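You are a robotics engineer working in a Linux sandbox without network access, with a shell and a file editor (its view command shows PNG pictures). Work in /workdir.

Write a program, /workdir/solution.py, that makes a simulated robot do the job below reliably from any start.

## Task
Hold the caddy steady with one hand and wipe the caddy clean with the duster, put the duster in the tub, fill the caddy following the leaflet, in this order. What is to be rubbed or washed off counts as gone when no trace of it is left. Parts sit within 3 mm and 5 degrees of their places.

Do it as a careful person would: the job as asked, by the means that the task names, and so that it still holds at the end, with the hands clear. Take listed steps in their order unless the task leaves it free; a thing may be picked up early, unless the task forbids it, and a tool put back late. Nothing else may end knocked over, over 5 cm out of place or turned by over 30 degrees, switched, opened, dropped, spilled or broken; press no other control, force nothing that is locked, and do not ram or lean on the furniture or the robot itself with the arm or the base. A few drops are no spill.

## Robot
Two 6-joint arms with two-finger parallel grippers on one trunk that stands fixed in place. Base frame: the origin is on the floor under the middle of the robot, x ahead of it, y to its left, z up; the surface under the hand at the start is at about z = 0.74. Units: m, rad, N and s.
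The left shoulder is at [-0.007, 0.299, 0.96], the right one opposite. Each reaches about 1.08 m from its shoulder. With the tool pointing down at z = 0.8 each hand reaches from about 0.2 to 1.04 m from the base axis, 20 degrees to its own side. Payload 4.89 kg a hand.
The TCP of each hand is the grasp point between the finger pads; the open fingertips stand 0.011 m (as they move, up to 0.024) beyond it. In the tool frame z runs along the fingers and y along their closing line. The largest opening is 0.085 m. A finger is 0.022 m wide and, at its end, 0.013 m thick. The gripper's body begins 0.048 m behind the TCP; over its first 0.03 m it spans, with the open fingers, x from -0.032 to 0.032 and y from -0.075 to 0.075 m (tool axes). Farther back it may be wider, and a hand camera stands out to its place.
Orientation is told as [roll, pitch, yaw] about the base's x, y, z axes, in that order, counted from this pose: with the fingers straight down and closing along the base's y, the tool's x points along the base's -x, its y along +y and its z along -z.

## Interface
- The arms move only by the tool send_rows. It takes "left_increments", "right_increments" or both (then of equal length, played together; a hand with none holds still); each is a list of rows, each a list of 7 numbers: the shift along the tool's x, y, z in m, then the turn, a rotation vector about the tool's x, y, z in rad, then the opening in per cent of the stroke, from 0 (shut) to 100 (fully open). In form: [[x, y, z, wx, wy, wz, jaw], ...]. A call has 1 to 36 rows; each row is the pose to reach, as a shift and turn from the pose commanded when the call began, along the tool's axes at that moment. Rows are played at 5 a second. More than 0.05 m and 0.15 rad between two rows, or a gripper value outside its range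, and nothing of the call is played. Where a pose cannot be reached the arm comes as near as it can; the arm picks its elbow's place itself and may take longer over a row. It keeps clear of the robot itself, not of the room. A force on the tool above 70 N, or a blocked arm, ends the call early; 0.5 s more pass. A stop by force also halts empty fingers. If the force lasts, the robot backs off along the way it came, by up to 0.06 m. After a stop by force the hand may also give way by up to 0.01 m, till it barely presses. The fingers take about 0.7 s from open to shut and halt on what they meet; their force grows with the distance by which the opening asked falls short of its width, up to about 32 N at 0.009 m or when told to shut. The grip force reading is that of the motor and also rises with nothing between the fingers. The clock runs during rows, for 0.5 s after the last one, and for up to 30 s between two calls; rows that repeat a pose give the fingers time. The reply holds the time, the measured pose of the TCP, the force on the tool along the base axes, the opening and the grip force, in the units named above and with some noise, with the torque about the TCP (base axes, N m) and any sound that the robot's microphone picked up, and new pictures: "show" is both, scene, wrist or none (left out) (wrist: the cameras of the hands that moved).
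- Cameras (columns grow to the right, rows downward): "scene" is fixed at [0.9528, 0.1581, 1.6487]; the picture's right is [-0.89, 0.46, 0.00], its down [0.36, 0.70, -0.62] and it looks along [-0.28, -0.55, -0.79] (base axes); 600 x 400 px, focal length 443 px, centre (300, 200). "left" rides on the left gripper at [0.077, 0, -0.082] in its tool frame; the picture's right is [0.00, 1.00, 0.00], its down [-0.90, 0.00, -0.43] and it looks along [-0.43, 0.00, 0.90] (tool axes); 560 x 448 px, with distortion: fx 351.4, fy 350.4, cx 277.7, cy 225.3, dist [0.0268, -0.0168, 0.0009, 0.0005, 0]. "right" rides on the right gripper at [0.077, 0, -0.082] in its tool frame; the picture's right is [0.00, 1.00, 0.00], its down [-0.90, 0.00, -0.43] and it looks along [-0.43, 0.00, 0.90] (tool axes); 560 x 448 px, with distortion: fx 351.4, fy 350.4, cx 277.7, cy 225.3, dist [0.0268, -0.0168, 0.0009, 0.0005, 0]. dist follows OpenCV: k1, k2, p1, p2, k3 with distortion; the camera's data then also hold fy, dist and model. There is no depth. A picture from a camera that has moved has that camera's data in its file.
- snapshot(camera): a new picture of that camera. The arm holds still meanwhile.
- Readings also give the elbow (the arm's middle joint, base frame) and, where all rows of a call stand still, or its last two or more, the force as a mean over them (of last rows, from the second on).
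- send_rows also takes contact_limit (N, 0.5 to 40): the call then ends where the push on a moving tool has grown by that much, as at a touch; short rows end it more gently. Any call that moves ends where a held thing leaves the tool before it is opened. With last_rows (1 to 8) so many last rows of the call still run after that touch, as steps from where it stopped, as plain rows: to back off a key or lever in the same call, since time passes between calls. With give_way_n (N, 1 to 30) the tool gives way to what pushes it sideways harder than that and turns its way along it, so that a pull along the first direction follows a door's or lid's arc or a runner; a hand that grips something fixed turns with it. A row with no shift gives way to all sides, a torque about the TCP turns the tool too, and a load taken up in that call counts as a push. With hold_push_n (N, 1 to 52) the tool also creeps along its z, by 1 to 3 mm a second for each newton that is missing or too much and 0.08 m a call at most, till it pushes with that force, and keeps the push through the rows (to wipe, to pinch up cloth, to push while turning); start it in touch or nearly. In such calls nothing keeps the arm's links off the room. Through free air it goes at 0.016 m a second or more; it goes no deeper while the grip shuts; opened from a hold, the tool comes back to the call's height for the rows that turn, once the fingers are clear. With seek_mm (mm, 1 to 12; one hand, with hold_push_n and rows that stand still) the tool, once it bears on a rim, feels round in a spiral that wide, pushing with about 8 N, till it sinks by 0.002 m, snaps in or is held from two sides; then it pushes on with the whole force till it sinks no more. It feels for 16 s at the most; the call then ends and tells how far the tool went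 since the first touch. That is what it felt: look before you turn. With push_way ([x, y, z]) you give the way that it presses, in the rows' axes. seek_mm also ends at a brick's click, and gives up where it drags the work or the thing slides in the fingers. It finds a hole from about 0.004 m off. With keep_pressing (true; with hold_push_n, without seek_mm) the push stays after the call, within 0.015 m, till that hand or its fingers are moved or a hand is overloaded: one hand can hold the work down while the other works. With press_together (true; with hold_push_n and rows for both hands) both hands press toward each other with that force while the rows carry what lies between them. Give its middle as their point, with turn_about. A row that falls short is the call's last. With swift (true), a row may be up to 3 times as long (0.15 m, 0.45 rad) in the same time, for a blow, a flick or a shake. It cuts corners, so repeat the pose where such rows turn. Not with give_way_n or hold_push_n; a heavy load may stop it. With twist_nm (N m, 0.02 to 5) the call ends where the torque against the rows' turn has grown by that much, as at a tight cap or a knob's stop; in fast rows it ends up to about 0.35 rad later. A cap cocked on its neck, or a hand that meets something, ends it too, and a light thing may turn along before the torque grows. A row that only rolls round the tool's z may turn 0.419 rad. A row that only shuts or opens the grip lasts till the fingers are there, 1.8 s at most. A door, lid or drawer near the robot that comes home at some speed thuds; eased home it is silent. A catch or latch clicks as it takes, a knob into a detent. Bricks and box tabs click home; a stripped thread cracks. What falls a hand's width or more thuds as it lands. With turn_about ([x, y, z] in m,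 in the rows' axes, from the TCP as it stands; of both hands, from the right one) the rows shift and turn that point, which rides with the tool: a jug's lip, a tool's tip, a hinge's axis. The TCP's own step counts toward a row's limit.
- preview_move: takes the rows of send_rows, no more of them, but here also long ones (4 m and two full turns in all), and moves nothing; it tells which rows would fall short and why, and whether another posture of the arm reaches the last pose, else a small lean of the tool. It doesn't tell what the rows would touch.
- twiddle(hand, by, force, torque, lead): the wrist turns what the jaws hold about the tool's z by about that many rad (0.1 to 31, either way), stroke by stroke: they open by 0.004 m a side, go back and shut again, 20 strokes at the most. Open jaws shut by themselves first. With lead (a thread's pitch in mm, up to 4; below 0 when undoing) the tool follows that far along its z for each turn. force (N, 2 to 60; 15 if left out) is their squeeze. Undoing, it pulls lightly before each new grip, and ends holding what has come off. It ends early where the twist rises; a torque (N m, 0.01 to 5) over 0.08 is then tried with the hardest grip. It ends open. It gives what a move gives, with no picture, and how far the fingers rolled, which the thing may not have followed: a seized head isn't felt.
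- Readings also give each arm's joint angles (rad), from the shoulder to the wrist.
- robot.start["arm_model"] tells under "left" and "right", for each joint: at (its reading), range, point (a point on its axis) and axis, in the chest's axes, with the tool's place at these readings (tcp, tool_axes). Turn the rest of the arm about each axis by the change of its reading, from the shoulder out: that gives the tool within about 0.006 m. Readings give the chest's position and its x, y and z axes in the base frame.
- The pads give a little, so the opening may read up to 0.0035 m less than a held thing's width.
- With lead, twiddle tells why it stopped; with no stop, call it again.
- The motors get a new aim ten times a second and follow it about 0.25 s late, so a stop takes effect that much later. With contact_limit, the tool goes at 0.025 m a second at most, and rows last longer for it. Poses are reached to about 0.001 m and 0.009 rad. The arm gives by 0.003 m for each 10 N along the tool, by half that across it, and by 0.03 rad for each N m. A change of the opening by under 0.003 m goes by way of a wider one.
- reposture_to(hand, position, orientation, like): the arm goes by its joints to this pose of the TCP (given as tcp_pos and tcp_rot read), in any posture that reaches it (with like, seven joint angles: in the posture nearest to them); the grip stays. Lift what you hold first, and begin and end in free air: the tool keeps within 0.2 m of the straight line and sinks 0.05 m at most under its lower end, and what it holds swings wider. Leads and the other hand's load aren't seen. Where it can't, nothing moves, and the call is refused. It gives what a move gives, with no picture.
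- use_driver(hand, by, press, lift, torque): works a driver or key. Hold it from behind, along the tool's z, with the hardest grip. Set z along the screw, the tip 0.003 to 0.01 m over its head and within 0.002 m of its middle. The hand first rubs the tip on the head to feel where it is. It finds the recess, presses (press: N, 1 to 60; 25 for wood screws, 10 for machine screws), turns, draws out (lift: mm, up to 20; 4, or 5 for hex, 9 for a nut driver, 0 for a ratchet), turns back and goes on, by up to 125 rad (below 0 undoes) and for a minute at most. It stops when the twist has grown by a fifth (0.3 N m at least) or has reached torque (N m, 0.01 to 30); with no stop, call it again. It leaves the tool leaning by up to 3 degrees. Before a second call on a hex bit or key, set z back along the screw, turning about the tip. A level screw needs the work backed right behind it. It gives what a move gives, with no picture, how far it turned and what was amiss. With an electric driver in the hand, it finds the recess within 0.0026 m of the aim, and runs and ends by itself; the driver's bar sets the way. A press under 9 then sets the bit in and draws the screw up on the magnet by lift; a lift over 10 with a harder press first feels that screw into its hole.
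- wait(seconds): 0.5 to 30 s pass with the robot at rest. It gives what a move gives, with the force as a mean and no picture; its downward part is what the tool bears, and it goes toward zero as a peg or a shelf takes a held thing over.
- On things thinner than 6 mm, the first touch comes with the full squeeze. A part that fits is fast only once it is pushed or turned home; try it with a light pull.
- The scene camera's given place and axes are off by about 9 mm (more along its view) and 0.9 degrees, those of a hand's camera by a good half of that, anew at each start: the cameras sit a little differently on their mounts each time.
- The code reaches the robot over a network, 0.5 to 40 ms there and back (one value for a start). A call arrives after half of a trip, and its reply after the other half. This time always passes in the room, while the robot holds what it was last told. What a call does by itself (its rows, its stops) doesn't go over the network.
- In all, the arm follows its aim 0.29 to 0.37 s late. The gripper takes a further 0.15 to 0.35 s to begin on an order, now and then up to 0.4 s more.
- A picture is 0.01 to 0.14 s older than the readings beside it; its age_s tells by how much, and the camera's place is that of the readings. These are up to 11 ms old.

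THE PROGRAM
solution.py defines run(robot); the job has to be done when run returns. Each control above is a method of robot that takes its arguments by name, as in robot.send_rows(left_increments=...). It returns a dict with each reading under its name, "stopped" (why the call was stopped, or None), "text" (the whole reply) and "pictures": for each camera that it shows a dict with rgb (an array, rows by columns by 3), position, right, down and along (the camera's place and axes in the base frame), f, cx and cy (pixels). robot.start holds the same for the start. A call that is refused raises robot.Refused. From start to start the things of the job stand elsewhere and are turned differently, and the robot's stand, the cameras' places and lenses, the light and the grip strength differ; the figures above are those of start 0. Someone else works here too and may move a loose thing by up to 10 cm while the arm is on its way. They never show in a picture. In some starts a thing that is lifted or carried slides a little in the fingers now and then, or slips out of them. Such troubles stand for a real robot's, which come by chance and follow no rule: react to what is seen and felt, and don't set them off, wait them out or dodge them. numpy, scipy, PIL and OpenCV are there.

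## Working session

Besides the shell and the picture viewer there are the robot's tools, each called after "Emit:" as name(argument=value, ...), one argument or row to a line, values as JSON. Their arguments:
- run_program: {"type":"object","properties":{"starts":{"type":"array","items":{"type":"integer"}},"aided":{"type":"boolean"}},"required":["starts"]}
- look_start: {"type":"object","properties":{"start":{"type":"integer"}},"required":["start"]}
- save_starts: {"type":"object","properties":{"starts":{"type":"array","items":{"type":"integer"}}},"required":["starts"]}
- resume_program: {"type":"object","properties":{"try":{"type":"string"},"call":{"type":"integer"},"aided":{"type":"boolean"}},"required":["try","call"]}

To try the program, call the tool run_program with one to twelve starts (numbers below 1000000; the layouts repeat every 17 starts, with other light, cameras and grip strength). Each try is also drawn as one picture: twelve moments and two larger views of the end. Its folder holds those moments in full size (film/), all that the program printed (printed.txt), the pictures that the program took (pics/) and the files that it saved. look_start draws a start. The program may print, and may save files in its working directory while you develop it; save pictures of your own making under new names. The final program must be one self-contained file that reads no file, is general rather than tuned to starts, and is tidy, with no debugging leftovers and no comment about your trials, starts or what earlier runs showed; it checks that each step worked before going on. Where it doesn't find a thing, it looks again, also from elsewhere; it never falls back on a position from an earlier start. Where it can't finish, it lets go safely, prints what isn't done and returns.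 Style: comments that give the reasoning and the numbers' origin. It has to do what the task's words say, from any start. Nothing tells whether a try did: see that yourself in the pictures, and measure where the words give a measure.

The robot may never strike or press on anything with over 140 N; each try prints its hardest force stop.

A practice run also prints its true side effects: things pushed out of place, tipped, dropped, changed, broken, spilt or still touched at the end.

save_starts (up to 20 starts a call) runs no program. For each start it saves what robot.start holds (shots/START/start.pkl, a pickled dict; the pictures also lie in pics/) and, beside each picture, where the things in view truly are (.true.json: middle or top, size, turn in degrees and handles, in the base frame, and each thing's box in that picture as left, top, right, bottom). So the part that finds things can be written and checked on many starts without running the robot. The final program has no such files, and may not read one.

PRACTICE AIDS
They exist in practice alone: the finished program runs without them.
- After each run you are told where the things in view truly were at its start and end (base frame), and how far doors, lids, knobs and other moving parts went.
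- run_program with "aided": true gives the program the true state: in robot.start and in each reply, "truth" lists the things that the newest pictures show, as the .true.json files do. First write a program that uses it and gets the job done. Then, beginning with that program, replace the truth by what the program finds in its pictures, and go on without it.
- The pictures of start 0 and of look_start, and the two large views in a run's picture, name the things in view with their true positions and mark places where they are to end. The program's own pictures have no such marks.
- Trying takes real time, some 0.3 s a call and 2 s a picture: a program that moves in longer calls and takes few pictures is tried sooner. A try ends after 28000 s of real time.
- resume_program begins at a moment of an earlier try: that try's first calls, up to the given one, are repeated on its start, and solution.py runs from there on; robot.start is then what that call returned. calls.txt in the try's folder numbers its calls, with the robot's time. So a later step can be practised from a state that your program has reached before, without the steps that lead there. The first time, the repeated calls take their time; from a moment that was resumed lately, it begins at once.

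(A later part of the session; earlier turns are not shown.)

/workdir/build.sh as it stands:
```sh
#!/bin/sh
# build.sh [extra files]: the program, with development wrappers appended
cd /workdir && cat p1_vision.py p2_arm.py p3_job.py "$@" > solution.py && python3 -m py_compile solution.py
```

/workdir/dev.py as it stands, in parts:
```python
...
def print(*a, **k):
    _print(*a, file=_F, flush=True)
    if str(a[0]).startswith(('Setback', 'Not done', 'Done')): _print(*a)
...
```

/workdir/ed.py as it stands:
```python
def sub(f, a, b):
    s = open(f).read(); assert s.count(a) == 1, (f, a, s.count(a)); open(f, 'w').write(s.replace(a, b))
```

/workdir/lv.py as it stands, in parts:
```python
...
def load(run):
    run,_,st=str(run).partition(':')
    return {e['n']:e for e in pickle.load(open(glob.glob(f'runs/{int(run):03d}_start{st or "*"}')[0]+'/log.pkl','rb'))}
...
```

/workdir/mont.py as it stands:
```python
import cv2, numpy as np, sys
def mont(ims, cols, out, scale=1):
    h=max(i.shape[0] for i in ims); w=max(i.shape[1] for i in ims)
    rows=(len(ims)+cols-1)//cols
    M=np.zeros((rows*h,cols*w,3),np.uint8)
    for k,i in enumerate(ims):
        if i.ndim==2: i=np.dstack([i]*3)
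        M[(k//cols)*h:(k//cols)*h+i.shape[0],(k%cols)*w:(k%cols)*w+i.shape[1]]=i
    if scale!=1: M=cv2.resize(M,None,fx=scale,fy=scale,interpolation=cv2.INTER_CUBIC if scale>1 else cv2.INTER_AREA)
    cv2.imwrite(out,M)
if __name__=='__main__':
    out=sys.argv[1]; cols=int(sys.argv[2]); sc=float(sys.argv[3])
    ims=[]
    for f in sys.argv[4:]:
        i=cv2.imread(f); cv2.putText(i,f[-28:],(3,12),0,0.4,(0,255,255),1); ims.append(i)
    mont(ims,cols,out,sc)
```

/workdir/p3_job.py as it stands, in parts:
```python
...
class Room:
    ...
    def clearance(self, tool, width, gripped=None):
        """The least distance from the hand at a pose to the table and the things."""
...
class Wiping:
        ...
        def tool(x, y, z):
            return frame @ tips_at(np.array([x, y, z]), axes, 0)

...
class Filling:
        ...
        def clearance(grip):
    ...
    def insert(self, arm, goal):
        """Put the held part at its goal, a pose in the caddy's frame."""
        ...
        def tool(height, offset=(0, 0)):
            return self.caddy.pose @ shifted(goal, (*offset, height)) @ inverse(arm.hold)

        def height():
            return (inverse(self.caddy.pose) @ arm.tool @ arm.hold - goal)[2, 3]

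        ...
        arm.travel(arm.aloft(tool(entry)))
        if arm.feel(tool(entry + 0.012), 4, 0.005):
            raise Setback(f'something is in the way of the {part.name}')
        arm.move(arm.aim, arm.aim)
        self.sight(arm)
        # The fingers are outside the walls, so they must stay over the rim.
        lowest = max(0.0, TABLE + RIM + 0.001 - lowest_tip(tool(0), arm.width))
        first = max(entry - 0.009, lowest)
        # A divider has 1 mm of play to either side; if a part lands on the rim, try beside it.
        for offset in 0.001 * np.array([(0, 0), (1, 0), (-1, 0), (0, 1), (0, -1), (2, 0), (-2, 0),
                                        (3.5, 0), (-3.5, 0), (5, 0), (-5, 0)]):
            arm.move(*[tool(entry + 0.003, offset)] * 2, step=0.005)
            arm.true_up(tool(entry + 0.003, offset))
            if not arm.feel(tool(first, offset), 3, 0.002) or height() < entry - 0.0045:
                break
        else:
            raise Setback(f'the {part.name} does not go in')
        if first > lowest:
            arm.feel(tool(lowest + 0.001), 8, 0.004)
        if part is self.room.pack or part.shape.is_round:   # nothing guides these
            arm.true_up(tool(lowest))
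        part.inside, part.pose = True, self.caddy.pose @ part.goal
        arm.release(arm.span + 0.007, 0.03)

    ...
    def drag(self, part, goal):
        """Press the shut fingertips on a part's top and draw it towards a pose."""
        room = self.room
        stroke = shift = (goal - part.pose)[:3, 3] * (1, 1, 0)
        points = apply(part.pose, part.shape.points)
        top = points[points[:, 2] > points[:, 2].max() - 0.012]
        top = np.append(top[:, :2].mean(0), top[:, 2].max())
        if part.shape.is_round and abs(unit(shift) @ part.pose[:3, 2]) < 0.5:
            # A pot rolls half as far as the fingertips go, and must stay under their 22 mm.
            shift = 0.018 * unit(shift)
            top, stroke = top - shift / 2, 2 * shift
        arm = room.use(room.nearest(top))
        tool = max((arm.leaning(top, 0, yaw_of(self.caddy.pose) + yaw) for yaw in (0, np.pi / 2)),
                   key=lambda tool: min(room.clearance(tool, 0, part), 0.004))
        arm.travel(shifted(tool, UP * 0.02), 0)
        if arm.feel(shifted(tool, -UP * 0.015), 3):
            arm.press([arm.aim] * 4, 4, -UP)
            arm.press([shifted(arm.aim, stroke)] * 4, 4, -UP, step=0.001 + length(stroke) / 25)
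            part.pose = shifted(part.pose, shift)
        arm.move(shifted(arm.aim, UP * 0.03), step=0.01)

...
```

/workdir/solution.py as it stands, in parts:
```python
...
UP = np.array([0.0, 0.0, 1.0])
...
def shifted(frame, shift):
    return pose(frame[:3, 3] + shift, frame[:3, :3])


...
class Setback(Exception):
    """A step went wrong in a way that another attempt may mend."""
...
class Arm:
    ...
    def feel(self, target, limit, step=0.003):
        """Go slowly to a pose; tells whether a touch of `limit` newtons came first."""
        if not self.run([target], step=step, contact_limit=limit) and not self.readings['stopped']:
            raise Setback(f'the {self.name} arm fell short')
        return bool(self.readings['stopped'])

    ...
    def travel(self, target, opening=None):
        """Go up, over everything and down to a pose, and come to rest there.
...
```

Emit:
run_program(
  starts=[70,69,52,58,67,68],
  aided=true,
)

```text
start 70: the program ran to its end; ended at 640 s after 190 calls; force stops 0; side effects: none; picture: runs/036_start70/film.png
truly, at the start (base frame, m): caddy middle [0.741, 0.253, 0.781], turned -103.0 degrees; duster middle [0.724, 0.524, 0.747]; duster tub top [0.922, 0.483, 0.744], turned -94.0 degrees; pocket divider middle [0.953, 0.008, 0.783], turned -90.0 degrees; pocket divider middle [0.953, -0.078, 0.783], turned -90.0 degrees; tissue pack middle [0.777, -0.035, 0.778], turned -90.0 degrees; slotted lid middle [0.686, -0.035, 0.76], turned -90.0 degrees; sugar pot middle [0.877, -0.123, 0.797], turned -90.0 degrees; stirrer pot middle [0.877, 0.053, 0.797], turned -90.0 degrees; toothpick pot middle [0.877, -0.035, 0.797], turned -90.0 degrees; tea towel middle [0.754, 0.812, 0.758];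 tub middle [0.922, 0.483, 0.767], turned -94.0 degrees
truly, at the end (base frame, m): caddy middle [0.752, 0.252, 0.781], turned -102.0 degrees; duster middle [0.922, 0.477, 0.767]; pocket divider middle [0.953, 0.008, 0.783], turned -90.0 degrees; pocket divider middle [0.714, 0.218, 0.762], turned 168.0 degrees; tissue pack middle [0.777, -0.035, 0.778], turned -90.0 degrees; slotted lid middle [0.686, -0.035, 0.76], turned -90.0 degrees; sugar pot middle [0.877, -0.123, 0.797], turned -90.0 degrees; stirrer pot middle [0.877, 0.053, 0.797], turned -90.0 degrees; toothpick pot middle [0.877, -0.035, 0.797], turned -90.0 degrees
DROP divider
Setback: the divider slipped out of the right hand
Setback: the fingers missed the divider
Setback: the divider does not show in its place
Setback: the left arm was stopped: out of reach
Setback: the left arm was stopped: out of reach
Setback: the left arm was stopped: out of reach
Setback: the left arm was stopped: out of reach
Setback: the left arm was stopped: out of reach
Not done: put in the divider, put in the divider, put in the tissue pack, put in the lid, put in the purple pot, put in the orange pot, put in the green pot

start 69: the program ran to its end; ended at 1180 s after 392 calls; force stops 0; side effects: none; picture: runs/036_start69/film.png
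truly, at the start (base frame, m): caddy middle [0.752, 0.224, 0.781], turned -88.0 degrees; duster middle [0.724, 0.524, 0.747]; duster tub top [0.923, 0.45, 0.744], turned -89.0 degrees; pocket divider middle [0.963, 0.008, 0.783], turned -90.0 degrees; pocket divider middle [0.963, -0.078, 0.783], turned -90.0 degrees; tissue pack middle [0.776, -0.035, 0.778], turned -89.0 degrees; slotted lid middle [0.685, -0.036, 0.76], turned -89.0 degrees; sugar pot middle [0.888, -0.124, 0.797], turned -90.0 degrees; stirrer pot middle [0.886, 0.052, 0.797], turned -90.0 degrees; toothpick pot middle [0.887, -0.036, 0.797], turned -90.0 degrees; tissue tray middle [0.729, -0.036, 0.746], turned -89.0 degrees
truly, at the end (base frame, m): caddy middle [0.751, 0.224, 0.781], turned -88.0 degrees; duster middle [0.926, 0.448, 0.766]; pocket divider middle [0.72, 0.261, 0.782], turned 1.0 degrees; pocket divider middle [0.722, 0.187, 0.782], turned 1.0 degrees; tissue pack middle [0.783, 0.226, 0.777], turned -88.0 degrees; slotted lid middle [0.685, -0.036, 0.76], turned -89.0 degrees; sugar pot middle [0.892, -0.159, 0.797], turned -89.0 degrees; stirrer pot middle [0.726, 0.522, 0.792], turned -90.0 degrees; toothpick pot middle [0.727, 0.448, 0.792], turned -94.0 degrees
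DROP divider
Setback: the divider slipped out of the right hand
Setback: the fingers missed the divider
Setback: the fingers missed the divider
Setback: the left arm was stopped: out of reach
DROP divider
Setback: the divider slipped out of the right hand
Setback: the fingers missed the divider
Setback: the divider slipped out of the left hand
Setback: there is no time left
Setback: there is no time left
Setback: there is no time left
Setback: there is no time left
Setback: there is no time left
Setback: there is no time left
Setback: there is no time left
Setback: there is no time left
Not done: put in the lid, put in the purple pot, put in the orange pot, put in the green pot

start 52: the program ran to its end; ended at 787 s after 322 calls; force stops 0; side effects: none; picture: runs/036_start52/film.png
truly, at the start (base frame, m): caddy middle [0.752, 0.224, 0.781], turned -88.0 degrees; duster middle [0.724, 0.524, 0.747]; duster tub top [0.923, 0.45, 0.744], turned -89.0 degrees; pocket divider middle [0.963, 0.008, 0.783], turned -90.0 degrees; pocket divider middle [0.963, -0.078, 0.783], turned -90.0 degrees; tissue pack middle [0.776, -0.035, 0.778], turned -89.0 degrees; slotted lid middle [0.685, -0.036, 0.76], turned -89.0 degrees; sugar pot middle [0.888, -0.124, 0.797], turned -90.0 degrees; stirrer pot middle [0.886, 0.052, 0.797], turned -90.0 degrees; toothpick pot middle [0.887, -0.036, 0.797], turned -90.0 degrees; tissue tray middle [0.729, -0.036, 0.746], turned -89.0 degrees; tub middle [0.923, 0.45, 0.767], turned -89.0 degrees
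truly, at the end (base frame, m): caddy middle [0.752, 0.222, 0.781], turned -89.0 degrees; duster middle [0.923, 0.449, 0.765]; pocket divider middle [0.721, 0.259, 0.782], turned 1.0 degrees; pocket divider middle [0.722, 0.185, 0.782], turned 1.0 degrees; tissue pack middle [0.784, 0.224, 0.777], turned -89.0 degrees; slotted lid middle [0.783, 0.223, 0.823], turned -89.0 degrees; sugar pot middle [0.718, 0.295, 0.796], turned -167.0 degrees; stirrer pot middle [0.72, 0.219, 0.796], turned -82.0 degrees; toothpick pot middle [0.723, 0.146, 0.796], turned -89.0 degrees
DROP divider
Setback: the divider slipped out of the right hand
DROP tissue pack
Setback: the tissue pack slipped out of the left hand
DROP lid
Setback: the lid slipped out of the left hand
DROP green pot
Setback: the green pot slipped out of the left hand
Done.

start 58: the program ran to its end; ended at 1183 s after 358 calls; force stops 0; side effects: none; picture: runs/036_start58/film.png
truly, at the start (base frame, m): caddy middle [0.728, 0.244, 0.781], turned -73.0 degrees; duster middle [0.724, 0.524, 0.747]; duster tub top [0.915, 0.483, 0.744], turned -91.0 degrees; pocket divider middle [0.953, 0.008, 0.783], turned -90.0 degrees; pocket divider middle [0.953, -0.078, 0.783], turned -90.0 degrees; tissue pack middle [0.777, -0.035, 0.778], turned -90.0 degrees; slotted lid middle [0.686, -0.035, 0.76], turned -90.0 degrees; sugar pot middle [0.877, -0.123, 0.797], turned -90.0 degrees; stirrer pot middle [0.877, 0.053, 0.797], turned -90.0 degrees; toothpick pot middle [0.877, -0.035, 0.797], turned -90.0 degrees; tissue tray middle [0.73, -0.035, 0.746], turned -90.0 degrees
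truly, at the end (base frame, m): caddy middle [0.765, 0.223, 0.781], turned -65.0 degrees; duster middle [0.915, 0.482, 0.765]; pocket divider middle [0.818, 0.184, 0.773], turned -65.0 degrees; pocket divider middle [0.754, 0.176, 0.782], turned 25.0 degrees; tissue pack middle [0.777, -0.035, 0.778], turned -90.0 degrees; slotted lid middle [0.686, -0.035, 0.76], turned -90.0 degrees; sugar pot middle [0.877, -0.123, 0.797], turned -90.0 degrees; stirrer pot middle [0.877, 0.053, 0.797], turned -90.0 degrees; toothpick pot middle [0.877, -0.035, 0.797], turned -90.0 degrees
DROP divider
Setback: the divider slipped out of the left hand
Setback: the fingers missed the divider
Setback: the divider does not sit in its place
Setback: the divider is not where it was
Setback: there is no time left
Setback: there is no time left
Setback: there is no time left
Setback: there is no time left
Not done: put in the divider, put in the tissue pack, put in the lid, put in the purple pot, put in the orange pot, put in the green pot

start 67: the program ran to its end; ended at 712 s after 325 calls; force stops 0; side effects: none; picture: runs/036_start67/film.png
truly, at the start (base frame, m): caddy middle [0.687, -0.334, 0.781], turned -144.0 degrees; duster middle [0.883, -0.141, 0.747]; duster tub top [0.978, -0.329, 0.744], turned -134.0 degrees; pocket divider middle [0.691, -0.679, 0.783], turned -134.0 degrees; pocket divider middle [0.631, -0.741, 0.783], turned -134.0 degrees; tissue pack middle [0.527, -0.579, 0.778], turned -132.0 degrees; slotted lid middle [0.46, -0.518, 0.76], turned -132.0 degrees; sugar pot middle [0.545, -0.72, 0.797], turned -134.0 degrees; stirrer pot middle [0.668, -0.594, 0.797], turned -134.0 degrees; toothpick pot middle [0.606,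 -0.657, 0.797], turned -134.0 degrees; tissue tray middle [0.492, -0.548, 0.746], turned -132.0 degrees; pot tray middle [0.626, -0.676, 0.75], turned -134.0 degrees
truly, at the end (base frame, m): caddy middle [0.685, -0.334, 0.781], turned -145.0 degrees; duster middle [0.975, -0.326, 0.767]; pocket divider middle [0.697, -0.288, 0.782], turned 125.0 degrees; tissue pack middle [0.703, -0.36, 0.777], turned -145.0 degrees; slotted lid middle [0.702, -0.359, 0.823], turned -144.0 degrees; sugar pot middle [0.727, -0.266, 0.796], turned -146.0 degrees; stirrer pot middle [0.665, -0.309, 0.796], turned -152.0 degrees; toothpick pot middle [0.606, -0.351, 0.796], turned -146.0 degrees; tissue tray middle [0.492, -0.548, 0.746], turned -132.0 degrees; pot tray middle [0.629, -0.674, 0.75], turned -134.0 degrees
DROP divider
Setback: the divider slipped out of the right hand
Setback: the fingers missed the divider
DROP tissue pack
Setback: the tissue pack slipped out of the right hand
DROP orange pot
Setback: the orange pot slipped out of the right hand
Done.

start 68: the program ran to its end; ended at 1162 s after 333 calls; force stops 0; side effects: none; picture: runs/036_start68/film.png
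truly, at the start (base frame, m): caddy middle [0.708, -0.338, 0.781], turned -131.0 degrees; duster middle [0.883, -0.141, 0.747]; duster tub top [0.96, -0.336, 0.744], turned -134.0 degrees; pocket divider middle [0.685, -0.674, 0.783], turned -136.0 degrees; pocket divider middle [0.623, -0.733, 0.783], turned -136.0 degrees; tissue pack middle [0.525, -0.574, 0.778], turned -135.0 degrees; slotted lid middle [0.461, -0.51, 0.76], turned -135.0 degrees; sugar pot middle [0.538, -0.709, 0.797], turned -136.0 degrees; stirrer pot middle [0.665, -0.588, 0.797], turned -136.0 degrees; toothpick pot middle [0.601, -0.649, 0.797], turned -136.0 degrees; tissue tray middle [0.492, -0.541, 0.746], turned -135.0 degrees; pot tray middle [0.621, -0.669, 0.75], turned -136.0 degrees
truly, at the end (base frame, m): caddy middle [0.791, -0.453, 0.781], turned -98.0 degrees; duster middle [0.971, -0.344, 0.767]; pocket divider middle [0.685, -0.674, 0.783], turned -136.0 degrees; pocket divider middle [0.817, -0.49, 0.748], turned 172.0 degrees; tissue pack middle [0.525, -0.574, 0.778], turned -135.0 degrees; slotted lid middle [0.461, -0.51, 0.76], turned -135.0 degrees; sugar pot middle [0.538, -0.709, 0.797], turned -136.0 degrees; stirrer pot middle [0.665, -0.588, 0.797], turned -136.0 degrees; toothpick pot middle [0.601, -0.649, 0.797], turned -136.0 degrees; tissue tray middle [0.492, -0.541, 0.746], turned -135.0 degrees; pot tray middle [0.621, -0.669, 0.75], turned -136.0 degrees
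DROP divider
Setback: the divider slipped out of the right hand
Setback: the divider is not where it was
Setback: the divider is not where it was
Setback: the divider is not where it was
Setback: the right arm was stopped: out of reach
Setback: the divider was not found
Setback: there is no time left
Setback: there is no time left
Not done: put in the divider, put in the divider, put in the tissue pack, put in the lid, put in the purple pot, put in the orange pot, put in the green pot
```

```bash
cd /workdir; for s in 70 69; do echo "=== $s"; grep -v "<genexpr>" runs/036_start$s/log.txt | sed -n '/DROP divider/,$p' | cut -c1-205 | sed 's/^\[ *\([0-9.]*\) *[0-9]*s c\([0-9]*\)\]/\1 c\2/' | grep -E "STUDY|plan|feel|grip|Setback|drag|way_out|DROP|take|set_down|reply|check" | head -$([ $s = 70 ] && echo 44 || echo 36); done
```

```text
=== 70
182.9 c78 DROP divider 11 19
184.8 c80   reply send_rows None ['heard']
Setback: the divider slipped out of the right hand
226.2 c100 STUDY 32 divider [0.688 0.117 0.77 ] (array([0.691, 0.118, 0.748]), array([-0.98,  0.19, -0.03]), np.float64(0.98)) [([0.953, 0.008, 0.783], 0), ([0.692, 0.119, 0.748], 92)]
226.2 c100   plan divider None
226.2 c100   plan divider right w76 lean 6>4 tip [ -8. -20.  38.] to (815.3 -34.2 810.4 | -90.2 -89.8 90.2) False
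226.2 c100 take divider right 
270.9 c107   reply send_rows stopped in row 9 (right hand): the force on the tool changed by as much as was asked; the commanded pose now l []
273.5 c107   feel True err [2.3 1.1 3.5] F [-0.8, 0.0, 1.4]
274.4 c108   grip 0.085 0.0851 0.0
Setback: the fingers missed the divider
289.7 c115   plan divider None
289.7 c115   plan divider right w76 lean 9>19 tip [-4.  2. 38.] to (815.3 -34.2 810.4 | -90.2 -89.8 90.2) False
289.7 c115 take divider right 
333.8 c121   feel False err [ 0.7 -1.   1.1] F [0.6, 0.1, -0.2]
335.7 c122   grip 0 0.0768 38.1
336.9 c123 set_down right 
340.6 c125   reply send_rows stopped in row 13 (right hand): the force on the tool changed by as much as was asked; the commanded pose now  []
344.0 c125   feel True err [0.9 0.4 3.9] F [-0.7, -1.3, 0.7]
345.3 c126   grip 0.085 0.0856 0.0
351.0 c129   plan divider left w56 lean 42>48 tip [ 5. -0. 63.] to (702.8 223.1 743.5 | 0.0 0.0 76.9) True
351.0 c129 take divider left 
365.9 c134   feel False err [ 0.7  0.  -0.3] F [-0.4, 0.7, -0.3]
368.0 c135   grip 0 0.0568 37.3
385.9 c141   feel False err [ 0.7 -0.1 -0.5] F [0.2, -0.6, -0.2]
389.6 c146   reply send_rows stopped in row 6 (left hand): the force on the tool changed by as much as was asked; the commanded pose now li []
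391.7 c146   feel True err [-1.2  0.7  0.6] F [0.9, -0.8, 0.6]
391.7 c147   reply send_rows stopped in row 3 (left hand): the force on the tool changed by as much as was asked; the commanded pose now li []
392.8 c147   feel True err [-1.1  0.7 52. ] F [0.0, -0.4, 1.5]
394.3 c148   grip 0.0635 0.0636 0.1
Setback: the divider does not show in its place
429.9 c165 STUDY 47 divider [0.707 0.218 0.77 ] (array([0.702, 0.219, 0.762]), array([0.22, 0.97, 0.01]), np.float64(0.98)) [([0.953, 0.008, 0.783], 0), ([0.702, 0.22, 0.762], 90)]
429.9 c165   plan divider None
429.9 c165   plan divider None
429.9 c165 way_out divider
429.9 c165 drag divider 
Setback: the left arm was stopped: out of reach
470.0 c170   plan divider None
470.0 c170   plan divider None
470.0 c170 way_out divider
470.0 c170 drag divider 
Setback: the left arm was stopped: out of reach
512.8 c175   plan divider None
512.8 c175   plan divider None
=== 69
186.5 c78 DROP divider 8 20
Setback: the divider slipped out of the right hand
222.1 c96 STUDY 30 divider [0.815 0.073 0.77 ] (array([0.818, 0.073, 0.763]), array([-0.13,  0.99, -0.08]), np.float64(0.94)) [([0.963, 0.008, 0.783], 0), ([0.817, 0.074, 0.763], 95)]
222.1 c96   plan divider None
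222.1 c96   plan divider None
256.3 c98   plan orange pot left w51 lean 3>3 tip [ 0.  0. 80.] to (724.9 521.8 740.0 | 0.0 0.0 0.7) False
256.3 c98 take orange pot left 
268.4 c102   feel False err [-0.5  0.3 -0.8] F [-0.1, -0.4, 0.1]
270.2 c103   grip 0 0.0506 25.6
271.4 c104 set_down left 
283.6 c108   feel False err [ 1.8 -0.2  1.2] F [0.5, -0.6, 0.9]
284.8 c109   grip 0.065 0.0648 0.0
290.0 c112   plan divider None
290.0 c112   plan divider None
331.0 c115   plan purple pot left w51 lean 12>12 tip [ 2.  0. 80.] to (725.8 447.6 740.0 | 0.0 0.0 0.7) False
331.0 c115 take purple pot left 
348.3 c121   feel False err [ 1.5 -0.4  1.1] F [0.9, 0.8, 0.0]
350.3 c122   grip 0 0.0509 25.8
351.5 c123 set_down left 
362.4 c127   reply send_rows stopped in row 3 (left hand): the force on the tool changed by as much as was asked; the commanded pose now li []
363.9 c127   feel True err [1.8 0.4 1.6] F [0.5, 0.1, 0.3]
365.1 c128   grip 0.065 0.0647 0.0
369.9 c131   plan divider None
369.9 c131   plan divider None
369.9 c131 way_out divider
369.9 c131 drag divider 
404.5 c133   reply send_rows stopped in row 2 (left hand): the force on the tool changed by as much as was asked; the commanded pose now li []
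405.5 c133   feel True err [-0.9 -0.  39.1] F [-1.4, -0.3, 1.6]
436.5 c149 STUDY 42 divider [0.81  0.077 0.77 ] (array([0.816, 0.073, 0.755]), array([-0.07,  1.  ,  0.01]), np.float64(0.99)) [([0.963, 0.008, 0.783], 0), ([0.815, 0.073, 0.753], 89)]
436.5 c149   plan divider None
436.5 c149   plan divider None
436.5 c149 way_out divider
436.5 c149 drag divider 
470.1 c151   reply send_rows stopped in row 12 (left hand): the force on the tool changed by as much as was asked; the commanded pose now l []
473.2 c151   feel True err [-1.2 -0.2  4.7] F [0.8, 0.7, 0.7]
502.2 c165 STUDY 47 divider [0.822 0.061 0.77 ] (array([0.83 , 0.058, 0.751]), array([ 0.03,  1.  , -0.03]), np.float64(0.96)) [([0.973, 0.002, 0.783], 0), ([0.83, 0.059, 0.75], 91)]
```

```bash
cd /workdir; sed -n '164,178p' runs/036_start70/calls.txt | cut -c1-260; grep -v "<genexpr>" runs/036_start69/log.txt | grep -B12 "out of reach" | cut -c1-200 | tail -13; python3 - <<'EOF'
from lv import *
L=load('36:70')
for n in list(L)[-9:]:
    r=L[n]['read']; print(n, r['t'], r['left_tcp_pos'], r['left_tcp_rot'], r['left_joint angles'])
EOF
echo; grep -h -A1 "feel" runs/03[0-6]*/log.txt | grep "feel True" | sed 's/.*err \[//; s/\] F.*//' | awk '$3>9' | wc -l
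```

```text
164 429.9 s send_rows
165 429.9 s snapshot
166 463.1 s send_rows
167 467.8 s send_rows
168 467.8 s snapshot
169 470.0 s send_rows
170 470.0 s snapshot
171 505.7 s send_rows
172 510.4 s send_rows
173 510.4 s snapshot
174 512.8 s send_rows
175 512.8 s snapshot
176 548.5 s send_rows
177 553.0 s send_rows
178 553.0 s snapshot
[ 592.9 1285s c183] locate caddy
[ 592.9 1285s c183] confirm caddy 
[ 600.0 1289s c186]   fit v54 recognise caddy (752.7 224.1 740.0 | 0.0 0.0 2.0) d (-0.0 -0.1 0.0 | 0.0 0.0 0.0) sup 0.82 sh 1.00 col 1.00 w 0.82 sp 0.08
[ 600.0 1290s c186]   fit v54 stayed caddy (752.7 224.1 740.0 | 0.0 0.0 2.0) d (0.0 0.0 0.0 | 0.0 0.0 -0.0) sup 0.95 sh 1.00 col 1.00 w 0.95 sp 0.08
[ 600.0 1290s c186] locate divider
[ 600.0 1290s c186] confirm divider 
[ 602.7 1292s c188]   fit v55 recognise divider (829.8 20.3 751.1 | -94.6 -77.3 2.7) d (-0.3 2.2 0.2 | 0.3 0.8 -0.2) sup 1.00 sh 0.80 col 0.97 w 1.00 sp 1.58
[ 602.7 1294s c188]   plan divider None
[ 602.7 1360s c188]   plan divider left w76 lean 9>4 tip [-2. 19. 38.] to (738.1 -35.8 813.5 | -179.3 -90.0 0.0) False
[ 602.7 1360s c188] take divider left 
[ 635.1 1373s c190]   fit v56 recognise divider (828.8 19.9 751.2 | -97.2 -76.6 5.1) d (-0.8 -0.7 -0.5 | 0.1 0.2 0.5) sup 1.00 sh 0.80 col 0.96 w 1.00 sp 0.42
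[ 638.5 1375s c192]   feel False err [-0.5  0.7  4. ] F [0.2, -0.2, 4.6]
Setback: the left arm was stopped: out of reach
49 429.9 [0.7545, 0.2578, 0.9537] [-0.199, 0.017, -1.803] [0.058, 0.681, 0.0, 1.096, 1.585, 1.621, -1.737]
50 467.8 [0.7369, 0.2534, 0.9711] [-0.005, 0.217, -0.241] [0.059, 0.641, 0.0, 1.115, 1.541, 1.604, -0.178]
51 470.0 [0.7032, 0.2558, 0.9277] [-0.002, 0.201, -0.241] [0.059, 0.578, 0.0, 1.335, 1.716, 1.604, -0.178]
52 510.4 [0.7401, 0.2548, 0.9758] [0.002, 0.215, -0.239] [0.059, 0.644, 0.0, 1.098, 1.531, 1.611, -0.176]
53 512.8 [0.707, 0.257, 0.9253] [0.0, 0.206, -0.25] [0.059, 0.59, 0.0, 1.321, 1.709, 1.609, -0.187]
54 553.0 [0.7457, 0.2523, 0.968] [-0.005, 0.216, -0.239] [0.061, 0.665, 0.0, 1.082, 1.532, 1.604, -0.175]
55 555.4 [0.7131, 0.256, 0.9281] [0.002, 0.206, -0.246] [0.059, 0.602, 0.0, 1.293, 1.693, 1.611, -0.183]
56 595.8 [0.7426, 0.2561, 0.9744] [0.002, 0.211, -0.235] [0.058, 0.649, 0.0, 1.094, 1.534, 1.609, -0.175]
57 598.2 [0.7139, 0.2553, 0.9295] [-0.002, 0.203, -0.244] [0.059, 0.602, 0.0, 1.29, 1.691, 1.607, -0.182]

125
```

```bash
cd /workdir; python3 - <<'EOF'
import glob,re
n=0
for f in sorted(glob.glob('runs/0[23]*/log.txt')):
    lines=[l for l in open(f) if '<genexpr>' not in l]
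    name=None; ins=False; feels=[]
    for i,l in enumerate(lines):
        m=re.search(r'\] take (.*) (left|right)',l)
        if m: name=m.group(1)
        if '] insert' in l: ins=True; feels=[]
        if 'Setback' in l: ins=False
        m=re.search(r'feel (True|False) err \[(.*?)\]',l)
        if ins and m: feels.append((m.group(1),float(m.group(2).split()[2])))
        if ins and '  grip ' in l:
            ins=False; n+=1
            if feels and feels[-1][0]=='True' and feels[-1][1]>4:
                nxt=[x for x in lines[i:i+14] if 'check' in x or 'Setback' in x][:1]
                print(f[5:-8],name,feels[-3:],nxt and nxt[0][-60:].strip())
print(n)
EOF
```

```text
031_start61 purple pot [('False', 0.3), ('False', -0.3), ('True', 5.3)] 677.0 2313s c260]   check purple pot True [ 0.4 -0.3 -0. ]
031_start61 green pot [('False', -0.1), ('False', -0.1), ('True', 8.7)] Setback: the green pot does not show in its place
031_start62 tissue pack [('True', 8.3), ('False', 1.2), ('True', 27.1)] Setback: the tissue pack does not show in its place
031_start62 tissue pack [('False', 0.6), ('False', -0.1), ('True', 25.7)] Setback: the tissue pack does not show in its place
031_start62 tissue pack [('False', -0.3), ('False', -0.5), ('True', 26.5)] Setback: the tissue pack does not show in its place
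031_start62 tissue pack [('False', -0.4), ('False', 0.3), ('True', 26.2)] Setback: the tissue pack does not show in its place
031_start62 tissue pack [('False', -1.0), ('False', 0.7), ('True', 25.7)] Setback: the tissue pack does not show in its place
031_start62 tissue pack [('False', -0.7), ('False', 0.8), ('True', 25.3)] Setback: the tissue pack does not show in its place
035_start68 tissue pack [('False', 0.7), ('False', -0.2), ('True', 27.2)] Setback: the tissue pack does not show in its place
035_start68 tissue pack [('False', -0.1), ('False', -0.0), ('True', 33.9)] Setback: the tissue pack does not show in its place
035_start68 tissue pack [('False', -0.3), ('False', -0.2), ('True', 25.9)] Setback: the caddy was moved
035_start69 divider [('False', 0.7), ('False', 0.4), ('True', 49.3)] Setback: the divider does not show in its place
036_start70 divider [('False', -0.5), ('True', 0.6), ('True', 52.0)] Setback: the divider does not show in its place
337
```

```bash
cd /workdir; cat > /tmp/e.py <<'EOF'
import sys; sys.path.insert(0, '/workdir')
from ed import sub
J = 'p3_job.py'
sub(J, '''        # A divider has 1 mm of play to either side; if a part lands on the rim, try beside it.
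''', '''        # A divider has 1 mm of play to either side. If a part lands on the rim, or sticks
        # on its way down, it is tried a little to the side.
''')
sub(J, '''            if not arm.feel(tool(first, offset), 3, 0.002) or height() < entry - 0.0045:
                break
        else:
            raise Setback(f'the {part.name} does not go in')
        if first > lowest:
            arm.feel(tool(lowest + 0.001), 8, 0.004)
''', '''            if arm.feel(tool(first, offset), 3, 0.002) and height() > entry - 0.0045:
                continue
            if first > lowest:
                arm.feel(tool(lowest + 0.001), 8, 0.004)
            if height() < lowest + 0.015:
                break
        else:
            raise Setback(f'the {part.name} does not go in')
''')
sub(J, '''        arm.travel(shifted(tool, UP * 0.02), 0)
''', '''        if room.clearance(shifted(tool, UP * 0.01), 0, part) <= 0:
            raise Setback(f'the fingers cannot get at the {part.name}')
        arm.travel(shifted(tool, UP * 0.02), 0)
''')
EOF
python3 /tmp/e.py; ./build.sh; awk 'length>100' solution.py; python3 -m pyflakes solution.py 2>&1 | head; tail -3 solution.py; cp solution.py my/final_037.py; diff my/final_032.py solution.py | grep -c '^[<>]'
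```

```text
python3.13: No module named pyflakes
        del steps[0]
    undone = [name for name, _ in steps] + ([] if attempt(leave) else ['draw the hands clear'])
    print('Not done: ' + ', '.join(undone) if undone else 'Done.')
111
```

Emit:
run_program(
  starts=[120,121,122,123,124,125,126,127,128,129],
)

```text
start 120: the program ran to its end; ended at 657 s after 285 calls; force stops 0; side effects: none; picture: runs/037_start120/film.png
truly, at the start (base frame, m): caddy middle [0.752, 0.224, 0.781], turned -88.0 degrees; duster middle [0.724, 0.524, 0.747]; duster tub top [0.923, 0.45, 0.744], turned -89.0 degrees; pocket divider middle [0.963, 0.008, 0.783], turned -90.0 degrees; pocket divider middle [0.963, -0.078, 0.783], turned -90.0 degrees; tissue pack middle [0.776, -0.035, 0.778], turned -89.0 degrees; slotted lid middle [0.685, -0.036, 0.76], turned -89.0 degrees; sugar pot middle [0.888, -0.124, 0.797], turned -90.0 degrees; stirrer pot middle [0.886, 0.052, 0.797], turned -90.0 degrees; toothpick pot middle [0.887, -0.036, 0.797], turned -90.0 degrees; tissue tray middle [0.729, -0.036, 0.746], turned -89.0 degrees
truly, at the end (base frame, m): caddy middle [0.754, 0.225, 0.781], turned -88.0 degrees; duster middle [0.923, 0.449, 0.766]; tissue pack middle [0.786, 0.227, 0.777], turned -88.0 degrees; slotted lid middle [0.785, 0.225, 0.823], turned -88.0 degrees; sugar pot middle [0.72, 0.299, 0.796], turned -89.0 degrees; stirrer pot middle [0.722, 0.224, 0.796], turned -89.0 degrees; toothpick pot middle [0.725, 0.149, 0.796], turned -89.0 degrees
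Done.

start 121: the program ran to its end; ended at 610 s after 267 calls; force stops 0; side effects: none; picture: runs/037_start121/film.png
truly, at the start (base frame, m): caddy middle [0.741, 0.253, 0.781], turned -103.0 degrees; duster middle [0.724, 0.524, 0.747]; duster tub top [0.922, 0.483, 0.744], turned -94.0 degrees; pocket divider middle [0.953, 0.008, 0.783], turned -90.0 degrees; pocket divider middle [0.953, -0.078, 0.783], turned -90.0 degrees; tissue pack middle [0.777, -0.035, 0.778], turned -90.0 degrees; slotted lid middle [0.686, -0.035, 0.76], turned -90.0 degrees; sugar pot middle [0.877, -0.123, 0.797], turned -90.0 degrees; stirrer pot middle [0.877, 0.053, 0.797], turned -90.0 degrees; toothpick pot middle [0.877, -0.035, 0.797], turned -90.0 degrees; tissue tray middle [0.73, -0.035, 0.746], turned -90.0 degrees
truly, at the end (base frame, m): caddy middle [0.74, 0.253, 0.781], turned -104.0 degrees; duster middle [0.923, 0.484, 0.768]; tissue pack middle [0.772, 0.247, 0.777], turned -103.0 degrees; slotted lid middle [0.771, 0.245, 0.823], turned -103.0 degrees; sugar pot middle [0.726, 0.332, 0.796], turned -103.0 degrees; stirrer pot middle [0.71, 0.26, 0.796], turned -103.0 degrees; toothpick pot middle [0.693, 0.189, 0.796], turned -103.0 degrees
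Done.

start 122: the program ran to its end; ended at 640 s after 294 calls; force stops 0; side effects: none; picture: runs/037_start122/film.png
truly, at the start (base frame, m): caddy middle [0.748, 0.259, 0.781], turned -92.0 degrees; duster middle [0.724, 0.524, 0.747]; duster tub top [0.91, 0.463, 0.744], turned -89.0 degrees; pocket divider middle [0.962, 0.016, 0.783], turned -92.0 degrees; pocket divider middle [0.958, -0.07, 0.783], turned -92.0 degrees; tissue pack middle [0.777, -0.035, 0.778], turned -90.0 degrees; slotted lid middle [0.686, -0.035, 0.76], turned -90.0 degrees; sugar pot middle [0.881, -0.112, 0.797], turned -92.0 degrees; stirrer pot middle [0.888, 0.064, 0.797], turned -92.0 degrees; toothpick pot middle [0.884, -0.024, 0.797], turned -92.0 degrees; tub middle [0.91, 0.463, 0.767], turned -89.0 degrees
truly, at the end (base frame, m): caddy middle [0.747, 0.258, 0.781], turned -92.0 degrees; duster middle [0.911, 0.462, 0.767]; duster tub top [0.91, 0.463, 0.744], turned -89.0 degrees; pocket divider middle [0.718, 0.296, 0.782], turned -2.0 degrees; pocket divider middle [0.716, 0.222, 0.782], turned -2.0 degrees; tissue pack middle [0.779, 0.259, 0.777], turned -92.0 degrees; slotted lid middle [0.78, 0.257, 0.823], turned -92.0 degrees; sugar pot middle [0.718, 0.334, 0.796], turned -94.0 degrees; stirrer pot middle [0.716, 0.259, 0.796], turned -94.0 degrees; toothpick pot middle [0.714, 0.184, 0.796], turned -93.0 degrees
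Done.

start 123: the program ran to its end; ended at 741 s after 327 calls; force stops 0; side effects: none; picture: runs/037_start123/film.png
truly, at the start (base frame, m): caddy middle [0.758, 0.244, 0.781], turned -84.0 degrees; duster middle [0.724, 0.524, 0.747]; duster tub top [0.959, 0.438, 0.744], turned -90.0 degrees; pocket divider middle [0.953, 0.008, 0.783], turned -90.0 degrees; pocket divider middle [0.953, -0.078, 0.783], turned -90.0 degrees; tissue pack middle [0.777, -0.035, 0.778], turned -90.0 degrees; slotted lid middle [0.686, -0.035, 0.76], turned -90.0 degrees; sugar pot middle [0.877, -0.123, 0.797], turned -90.0 degrees; stirrer pot middle [0.877, 0.053, 0.797], turned -90.0 degrees; toothpick pot middle [0.877, -0.035, 0.797], turned -90.0 degrees
truly, at the end (base frame, m): caddy middle [0.757, 0.246, 0.781], turned -84.0 degrees; duster middle [0.96, 0.442, 0.768]; duster tub top [0.959, 0.438, 0.744], turned -90.0 degrees; pocket divider middle [0.723, 0.279, 0.782], turned 6.0 degrees; pocket divider middle [0.731, 0.206, 0.782], turned 6.0 degrees; tissue pack middle [0.788, 0.251, 0.777], turned -84.0 degrees; slotted lid middle [0.789, 0.249, 0.823], turned -84.0 degrees; sugar pot middle [0.717, 0.316, 0.796], turned -83.0 degrees; stirrer pot middle [0.726, 0.243, 0.796], turned -84.0 degrees; toothpick pot middle [0.734, 0.168, 0.796], turned -114.0 degrees
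Setback: the tub is not where it was
Setback: the tissue pack slipped out of the left hand
Done.

start 124: the program ran to its end; ended at 661 s after 289 calls; force stops 0; side effects: none; picture: runs/037_start124/film.png
truly, at the start (base frame, m): caddy middle [0.726, 0.27, 0.781], turned -102.0 degrees; duster middle [0.724, 0.524, 0.747]; duster tub top [0.906, 0.471, 0.744], turned -90.0 degrees; pocket divider middle [0.953, 0.008, 0.783], turned -90.0 degrees; pocket divider middle [0.953, -0.078, 0.783], turned -90.0 degrees; tissue pack middle [0.777, -0.035, 0.778], turned -90.0 degrees; slotted lid middle [0.686, -0.035, 0.76], turned -90.0 degrees; sugar pot middle [0.877, -0.123, 0.797], turned -90.0 degrees; stirrer pot middle [0.877, 0.053, 0.797], turned -90.0 degrees; toothpick pot middle [0.877, -0.035, 0.797], turned -90.0 degrees
truly, at the end (base frame, m): caddy middle [0.727, 0.269, 0.781], turned -102.0 degrees; duster middle [0.906, 0.465, 0.766]; pocket divider middle [0.705, 0.312, 0.782], turned -12.0 degrees; pocket divider middle [0.689, 0.239, 0.782], turned -12.0 degrees; tissue pack middle [0.758, 0.263, 0.777], turned -101.0 degrees; slotted lid middle [0.758, 0.263, 0.823], turned -102.0 degrees; sugar pot middle [0.711, 0.349, 0.796], turned -103.0 degrees; stirrer pot middle [0.696, 0.276, 0.796], turned -102.0 degrees; toothpick pot middle [0.682, 0.203, 0.796], turned -102.0 degrees
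Setback: the tissue pack is not where it was
Done.

start 125: the program ran to its end; ended at 633 s after 284 calls; force stops 0; side effects: none; picture: runs/037_start125/film.png
truly, at the start (base frame, m): caddy middle [0.741, 0.289, 0.781], turned -81.0 degrees; duster middle [0.724, 0.524, 0.747]; duster tub top [0.92, 0.448, 0.744], turned -91.0 degrees; pocket divider middle [0.953, 0.008, 0.783], turned -90.0 degrees; pocket divider middle [0.953, -0.078, 0.783], turned -90.0 degrees; tissue pack middle [0.777, -0.035, 0.778], turned -90.0 degrees; slotted lid middle [0.686, -0.035, 0.76], turned -90.0 degrees; sugar pot middle [0.877, -0.123, 0.797], turned -90.0 degrees; stirrer pot middle [0.877, 0.053, 0.797], turned -90.0 degrees; toothpick pot middle [0.877, -0.035, 0.797], turned -90.0 degrees; tissue tray middle [0.73, -0.035, 0.746], turned -90.0 degrees; tea towel middle [0.754, 0.812, 0.758]
truly, at the end (base frame, m): caddy middle [0.74, 0.289, 0.781], turned -81.0 degrees; duster middle [0.921, 0.447, 0.765]; tissue pack middle [0.771, 0.293, 0.777], turned -81.0 degrees; slotted lid middle [0.772, 0.293, 0.823], turned -81.0 degrees; sugar pot middle [0.698, 0.357, 0.796], turned -80.0 degrees; stirrer pot middle [0.709, 0.284, 0.796], turned -80.0 degrees; toothpick pot middle [0.72, 0.21, 0.796], turned -81.0 degrees
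Done.

start 126: the program ran to its end; ended at 643 s after 289 calls; force stops 0; side effects: none; picture: runs/037_start126/film.png
truly, at the start (base frame, m): caddy middle [0.728, 0.244, 0.781], turned -73.0 degrees; duster middle [0.724, 0.524, 0.747]; duster tub top [0.915, 0.483, 0.744], turned -91.0 degrees; pocket divider middle [0.953, 0.008, 0.783], turned -90.0 degrees; pocket divider middle [0.953, -0.078, 0.783], turned -90.0 degrees; tissue pack middle [0.777, -0.035, 0.778], turned -90.0 degrees; slotted lid middle [0.686, -0.035, 0.76], turned -90.0 degrees; sugar pot middle [0.877, -0.123, 0.797], turned -90.0 degrees; stirrer pot middle [0.877, 0.053, 0.797], turned -90.0 degrees; toothpick pot middle [0.877, -0.035, 0.797], turned -90.0 degrees; tissue tray middle [0.73, -0.035, 0.746], turned -90.0 degrees
truly, at the end (base frame, m): caddy middle [0.728, 0.243, 0.781], turned -73.0 degrees; duster middle [0.916, 0.473, 0.769]; duster tub top [0.915, 0.483, 0.744], turned -91.0 degrees; pocket divider middle [0.687, 0.27, 0.782], turned -162.0 degrees; pocket divider middle [0.71, 0.199, 0.782], turned 17.0 degrees; tissue pack middle [0.757, 0.253, 0.777], turned -73.0 degrees; slotted lid middle [0.758, 0.254, 0.823], turned -73.0 degrees; sugar pot middle [0.676, 0.305, 0.796], turned -73.0 degrees; stirrer pot middle [0.699, 0.234, 0.796], turned -72.0 degrees; toothpick pot middle [0.72, 0.163, 0.796], turned -74.0 degrees
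Setback: the purple pot slipped out of the right hand
Done.

start 127: the program ran to its end; ended at 628 s after 282 calls; force stops 0; side effects: none; picture: runs/037_start127/film.png
truly, at the start (base frame, m): caddy middle [0.745, 0.276, 0.781], turned -83.0 degrees; duster middle [0.724, 0.524, 0.747]; duster tub top [0.911, 0.448, 0.744], turned -88.0 degrees; pocket divider middle [0.953, 0.008, 0.783], turned -90.0 degrees; pocket divider middle [0.953, -0.078, 0.783], turned -90.0 degrees; tissue pack middle [0.777, -0.035, 0.778], turned -90.0 degrees; slotted lid middle [0.686, -0.035, 0.76], turned -90.0 degrees; sugar pot middle [0.877, -0.123, 0.797], turned -90.0 degrees; stirrer pot middle [0.877, 0.053, 0.797], turned -90.0 degrees; toothpick pot middle [0.877, -0.035, 0.797], turned -90.0 degrees
truly, at the end (base frame, m): caddy middle [0.747, 0.276, 0.781], turned -83.0 degrees; duster middle [0.912, 0.446, 0.767]; duster tub top [0.911, 0.448, 0.744], turned -88.0 degrees; pocket divider middle [0.712, 0.309, 0.782], turned 7.0 degrees; pocket divider middle [0.721, 0.235, 0.782], turned 7.0 degrees; tissue pack middle [0.778, 0.28, 0.777], turned -83.0 degrees; slotted lid middle [0.779, 0.281, 0.823], turned -83.0 degrees; sugar pot middle [0.706, 0.345, 0.796], turned -83.0 degrees; stirrer pot middle [0.716, 0.273, 0.796], turned -83.0 degrees; toothpick pot middle [0.725, 0.198, 0.796], turned -83.0 degrees
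Done.

start 128: the program ran to its end; ended at 744 s after 299 calls; force stops 0; side effects: duster tub was pushed out of place; picture: runs/037_start128/film.png
truly, at the start (base frame, m): caddy middle [0.704, -0.332, 0.781], turned -137.0 degrees; duster middle [0.883, -0.141, 0.747]; duster tub top [0.975, -0.316, 0.744], turned -131.0 degrees; pocket divider middle [0.68, -0.668, 0.783], turned -135.0 degrees; pocket divider middle [0.619, -0.729, 0.783], turned -135.0 degrees; tissue pack middle [0.525, -0.574, 0.778], turned -135.0 degrees; slotted lid middle [0.461, -0.51, 0.76], turned -135.0 degrees; sugar pot middle [0.533, -0.707, 0.797], turned -135.0 degrees; stirrer pot middle [0.658, -0.582, 0.797], turned -135.0 degrees; toothpick pot middle [0.596, -0.645, 0.797], turned -135.0 degrees; tissue tray middle [0.492, -0.541, 0.746], turned -135.0 degrees; pot tray middle [0.615, -0.664, 0.75], turned -135.0 degrees
truly, at the end (base frame, m): caddy middle [0.703, -0.332, 0.781], turned -137.0 degrees; duster middle [0.957, -0.26, 0.794]; duster tub top [0.915, -0.276, 0.789], turned -137.0 degrees; pocket divider middle [0.68, -0.668, 0.783], turned -135.0 degrees; pocket divider middle [0.619, -0.729, 0.783], turned -135.0 degrees; tissue pack middle [0.525, -0.574, 0.778], turned -135.0 degrees; slotted lid middle [0.461, -0.51, 0.76], turned -135.0 degrees; sugar pot middle [0.533, -0.707, 0.797], turned -135.0 degrees; stirrer pot middle [0.658, -0.582, 0.797], turned -135.0 degrees; toothpick pot middle [0.596, -0.645, 0.797], turned -135.0 degrees; tissue tray middle [0.492, -0.541, 0.746], turned -135.0 degrees; pot tray middle [0.615, -0.664, 0.75], turned -135.0 degrees
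Setback: the duster is not wholly in the tub
Setback: the right arm was stopped: stopped in row 3 (right hand): the held thing left the tool; the commanded pose is now the measured one
Setback: the tub was not found
Setback: the tub was not found
Setback: the tub was not found
Setback: the tub was not found
Setback: the tub was not found
Setback: the tub was not found
Not done: put the duster in the tub, find the parts, put in the divider, put in the divider, put in the tissue pack, put in the lid, put in the purple pot, put in the orange pot, put in the green pot, check the lid, check the purple pot, check the orange pot, check the green pot, check the duster

start 129: the program ran to its end; ended at 634 s after 281 calls; force stops 0; side effects: none; picture: runs/037_start129/film.png
truly, at the start (base frame, m): caddy middle [0.756, 0.244, 0.781], turned -92.0 degrees; duster middle [0.724, 0.524, 0.747]; duster tub top [0.914, 0.464, 0.744], turned -93.0 degrees; pocket divider middle [0.961, 0.007, 0.783], turned -90.0 degrees; pocket divider middle [0.962, -0.079, 0.783], turned -90.0 degrees; tissue pack middle [0.777, -0.035, 0.778], turned -90.0 degrees; slotted lid middle [0.686, -0.035, 0.76], turned -90.0 degrees; sugar pot middle [0.886, -0.125, 0.797], turned -90.0 degrees; stirrer pot middle [0.885, 0.051, 0.797], turned -90.0 degrees; toothpick pot middle [0.886, -0.037, 0.797], turned -90.0 degrees
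truly, at the end (base frame, m): caddy middle [0.755, 0.243, 0.781], turned -93.0 degrees; duster middle [0.916, 0.456, 0.766]; pocket divider middle [0.726, 0.281, 0.782], turned -3.0 degrees; pocket divider middle [0.723, 0.207, 0.782], turned -3.0 degrees; tissue pack middle [0.786, 0.243, 0.777], turned -93.0 degrees; slotted lid middle [0.785, 0.241, 0.823], turned -93.0 degrees; sugar pot middle [0.727, 0.317, 0.796], turned -92.0 degrees; stirrer pot middle [0.724, 0.245, 0.796], turned -92.0 degrees; toothpick pot middle [0.72, 0.169, 0.796], turned -87.0 degrees
Setback: the tub is not where it was
Done.
```

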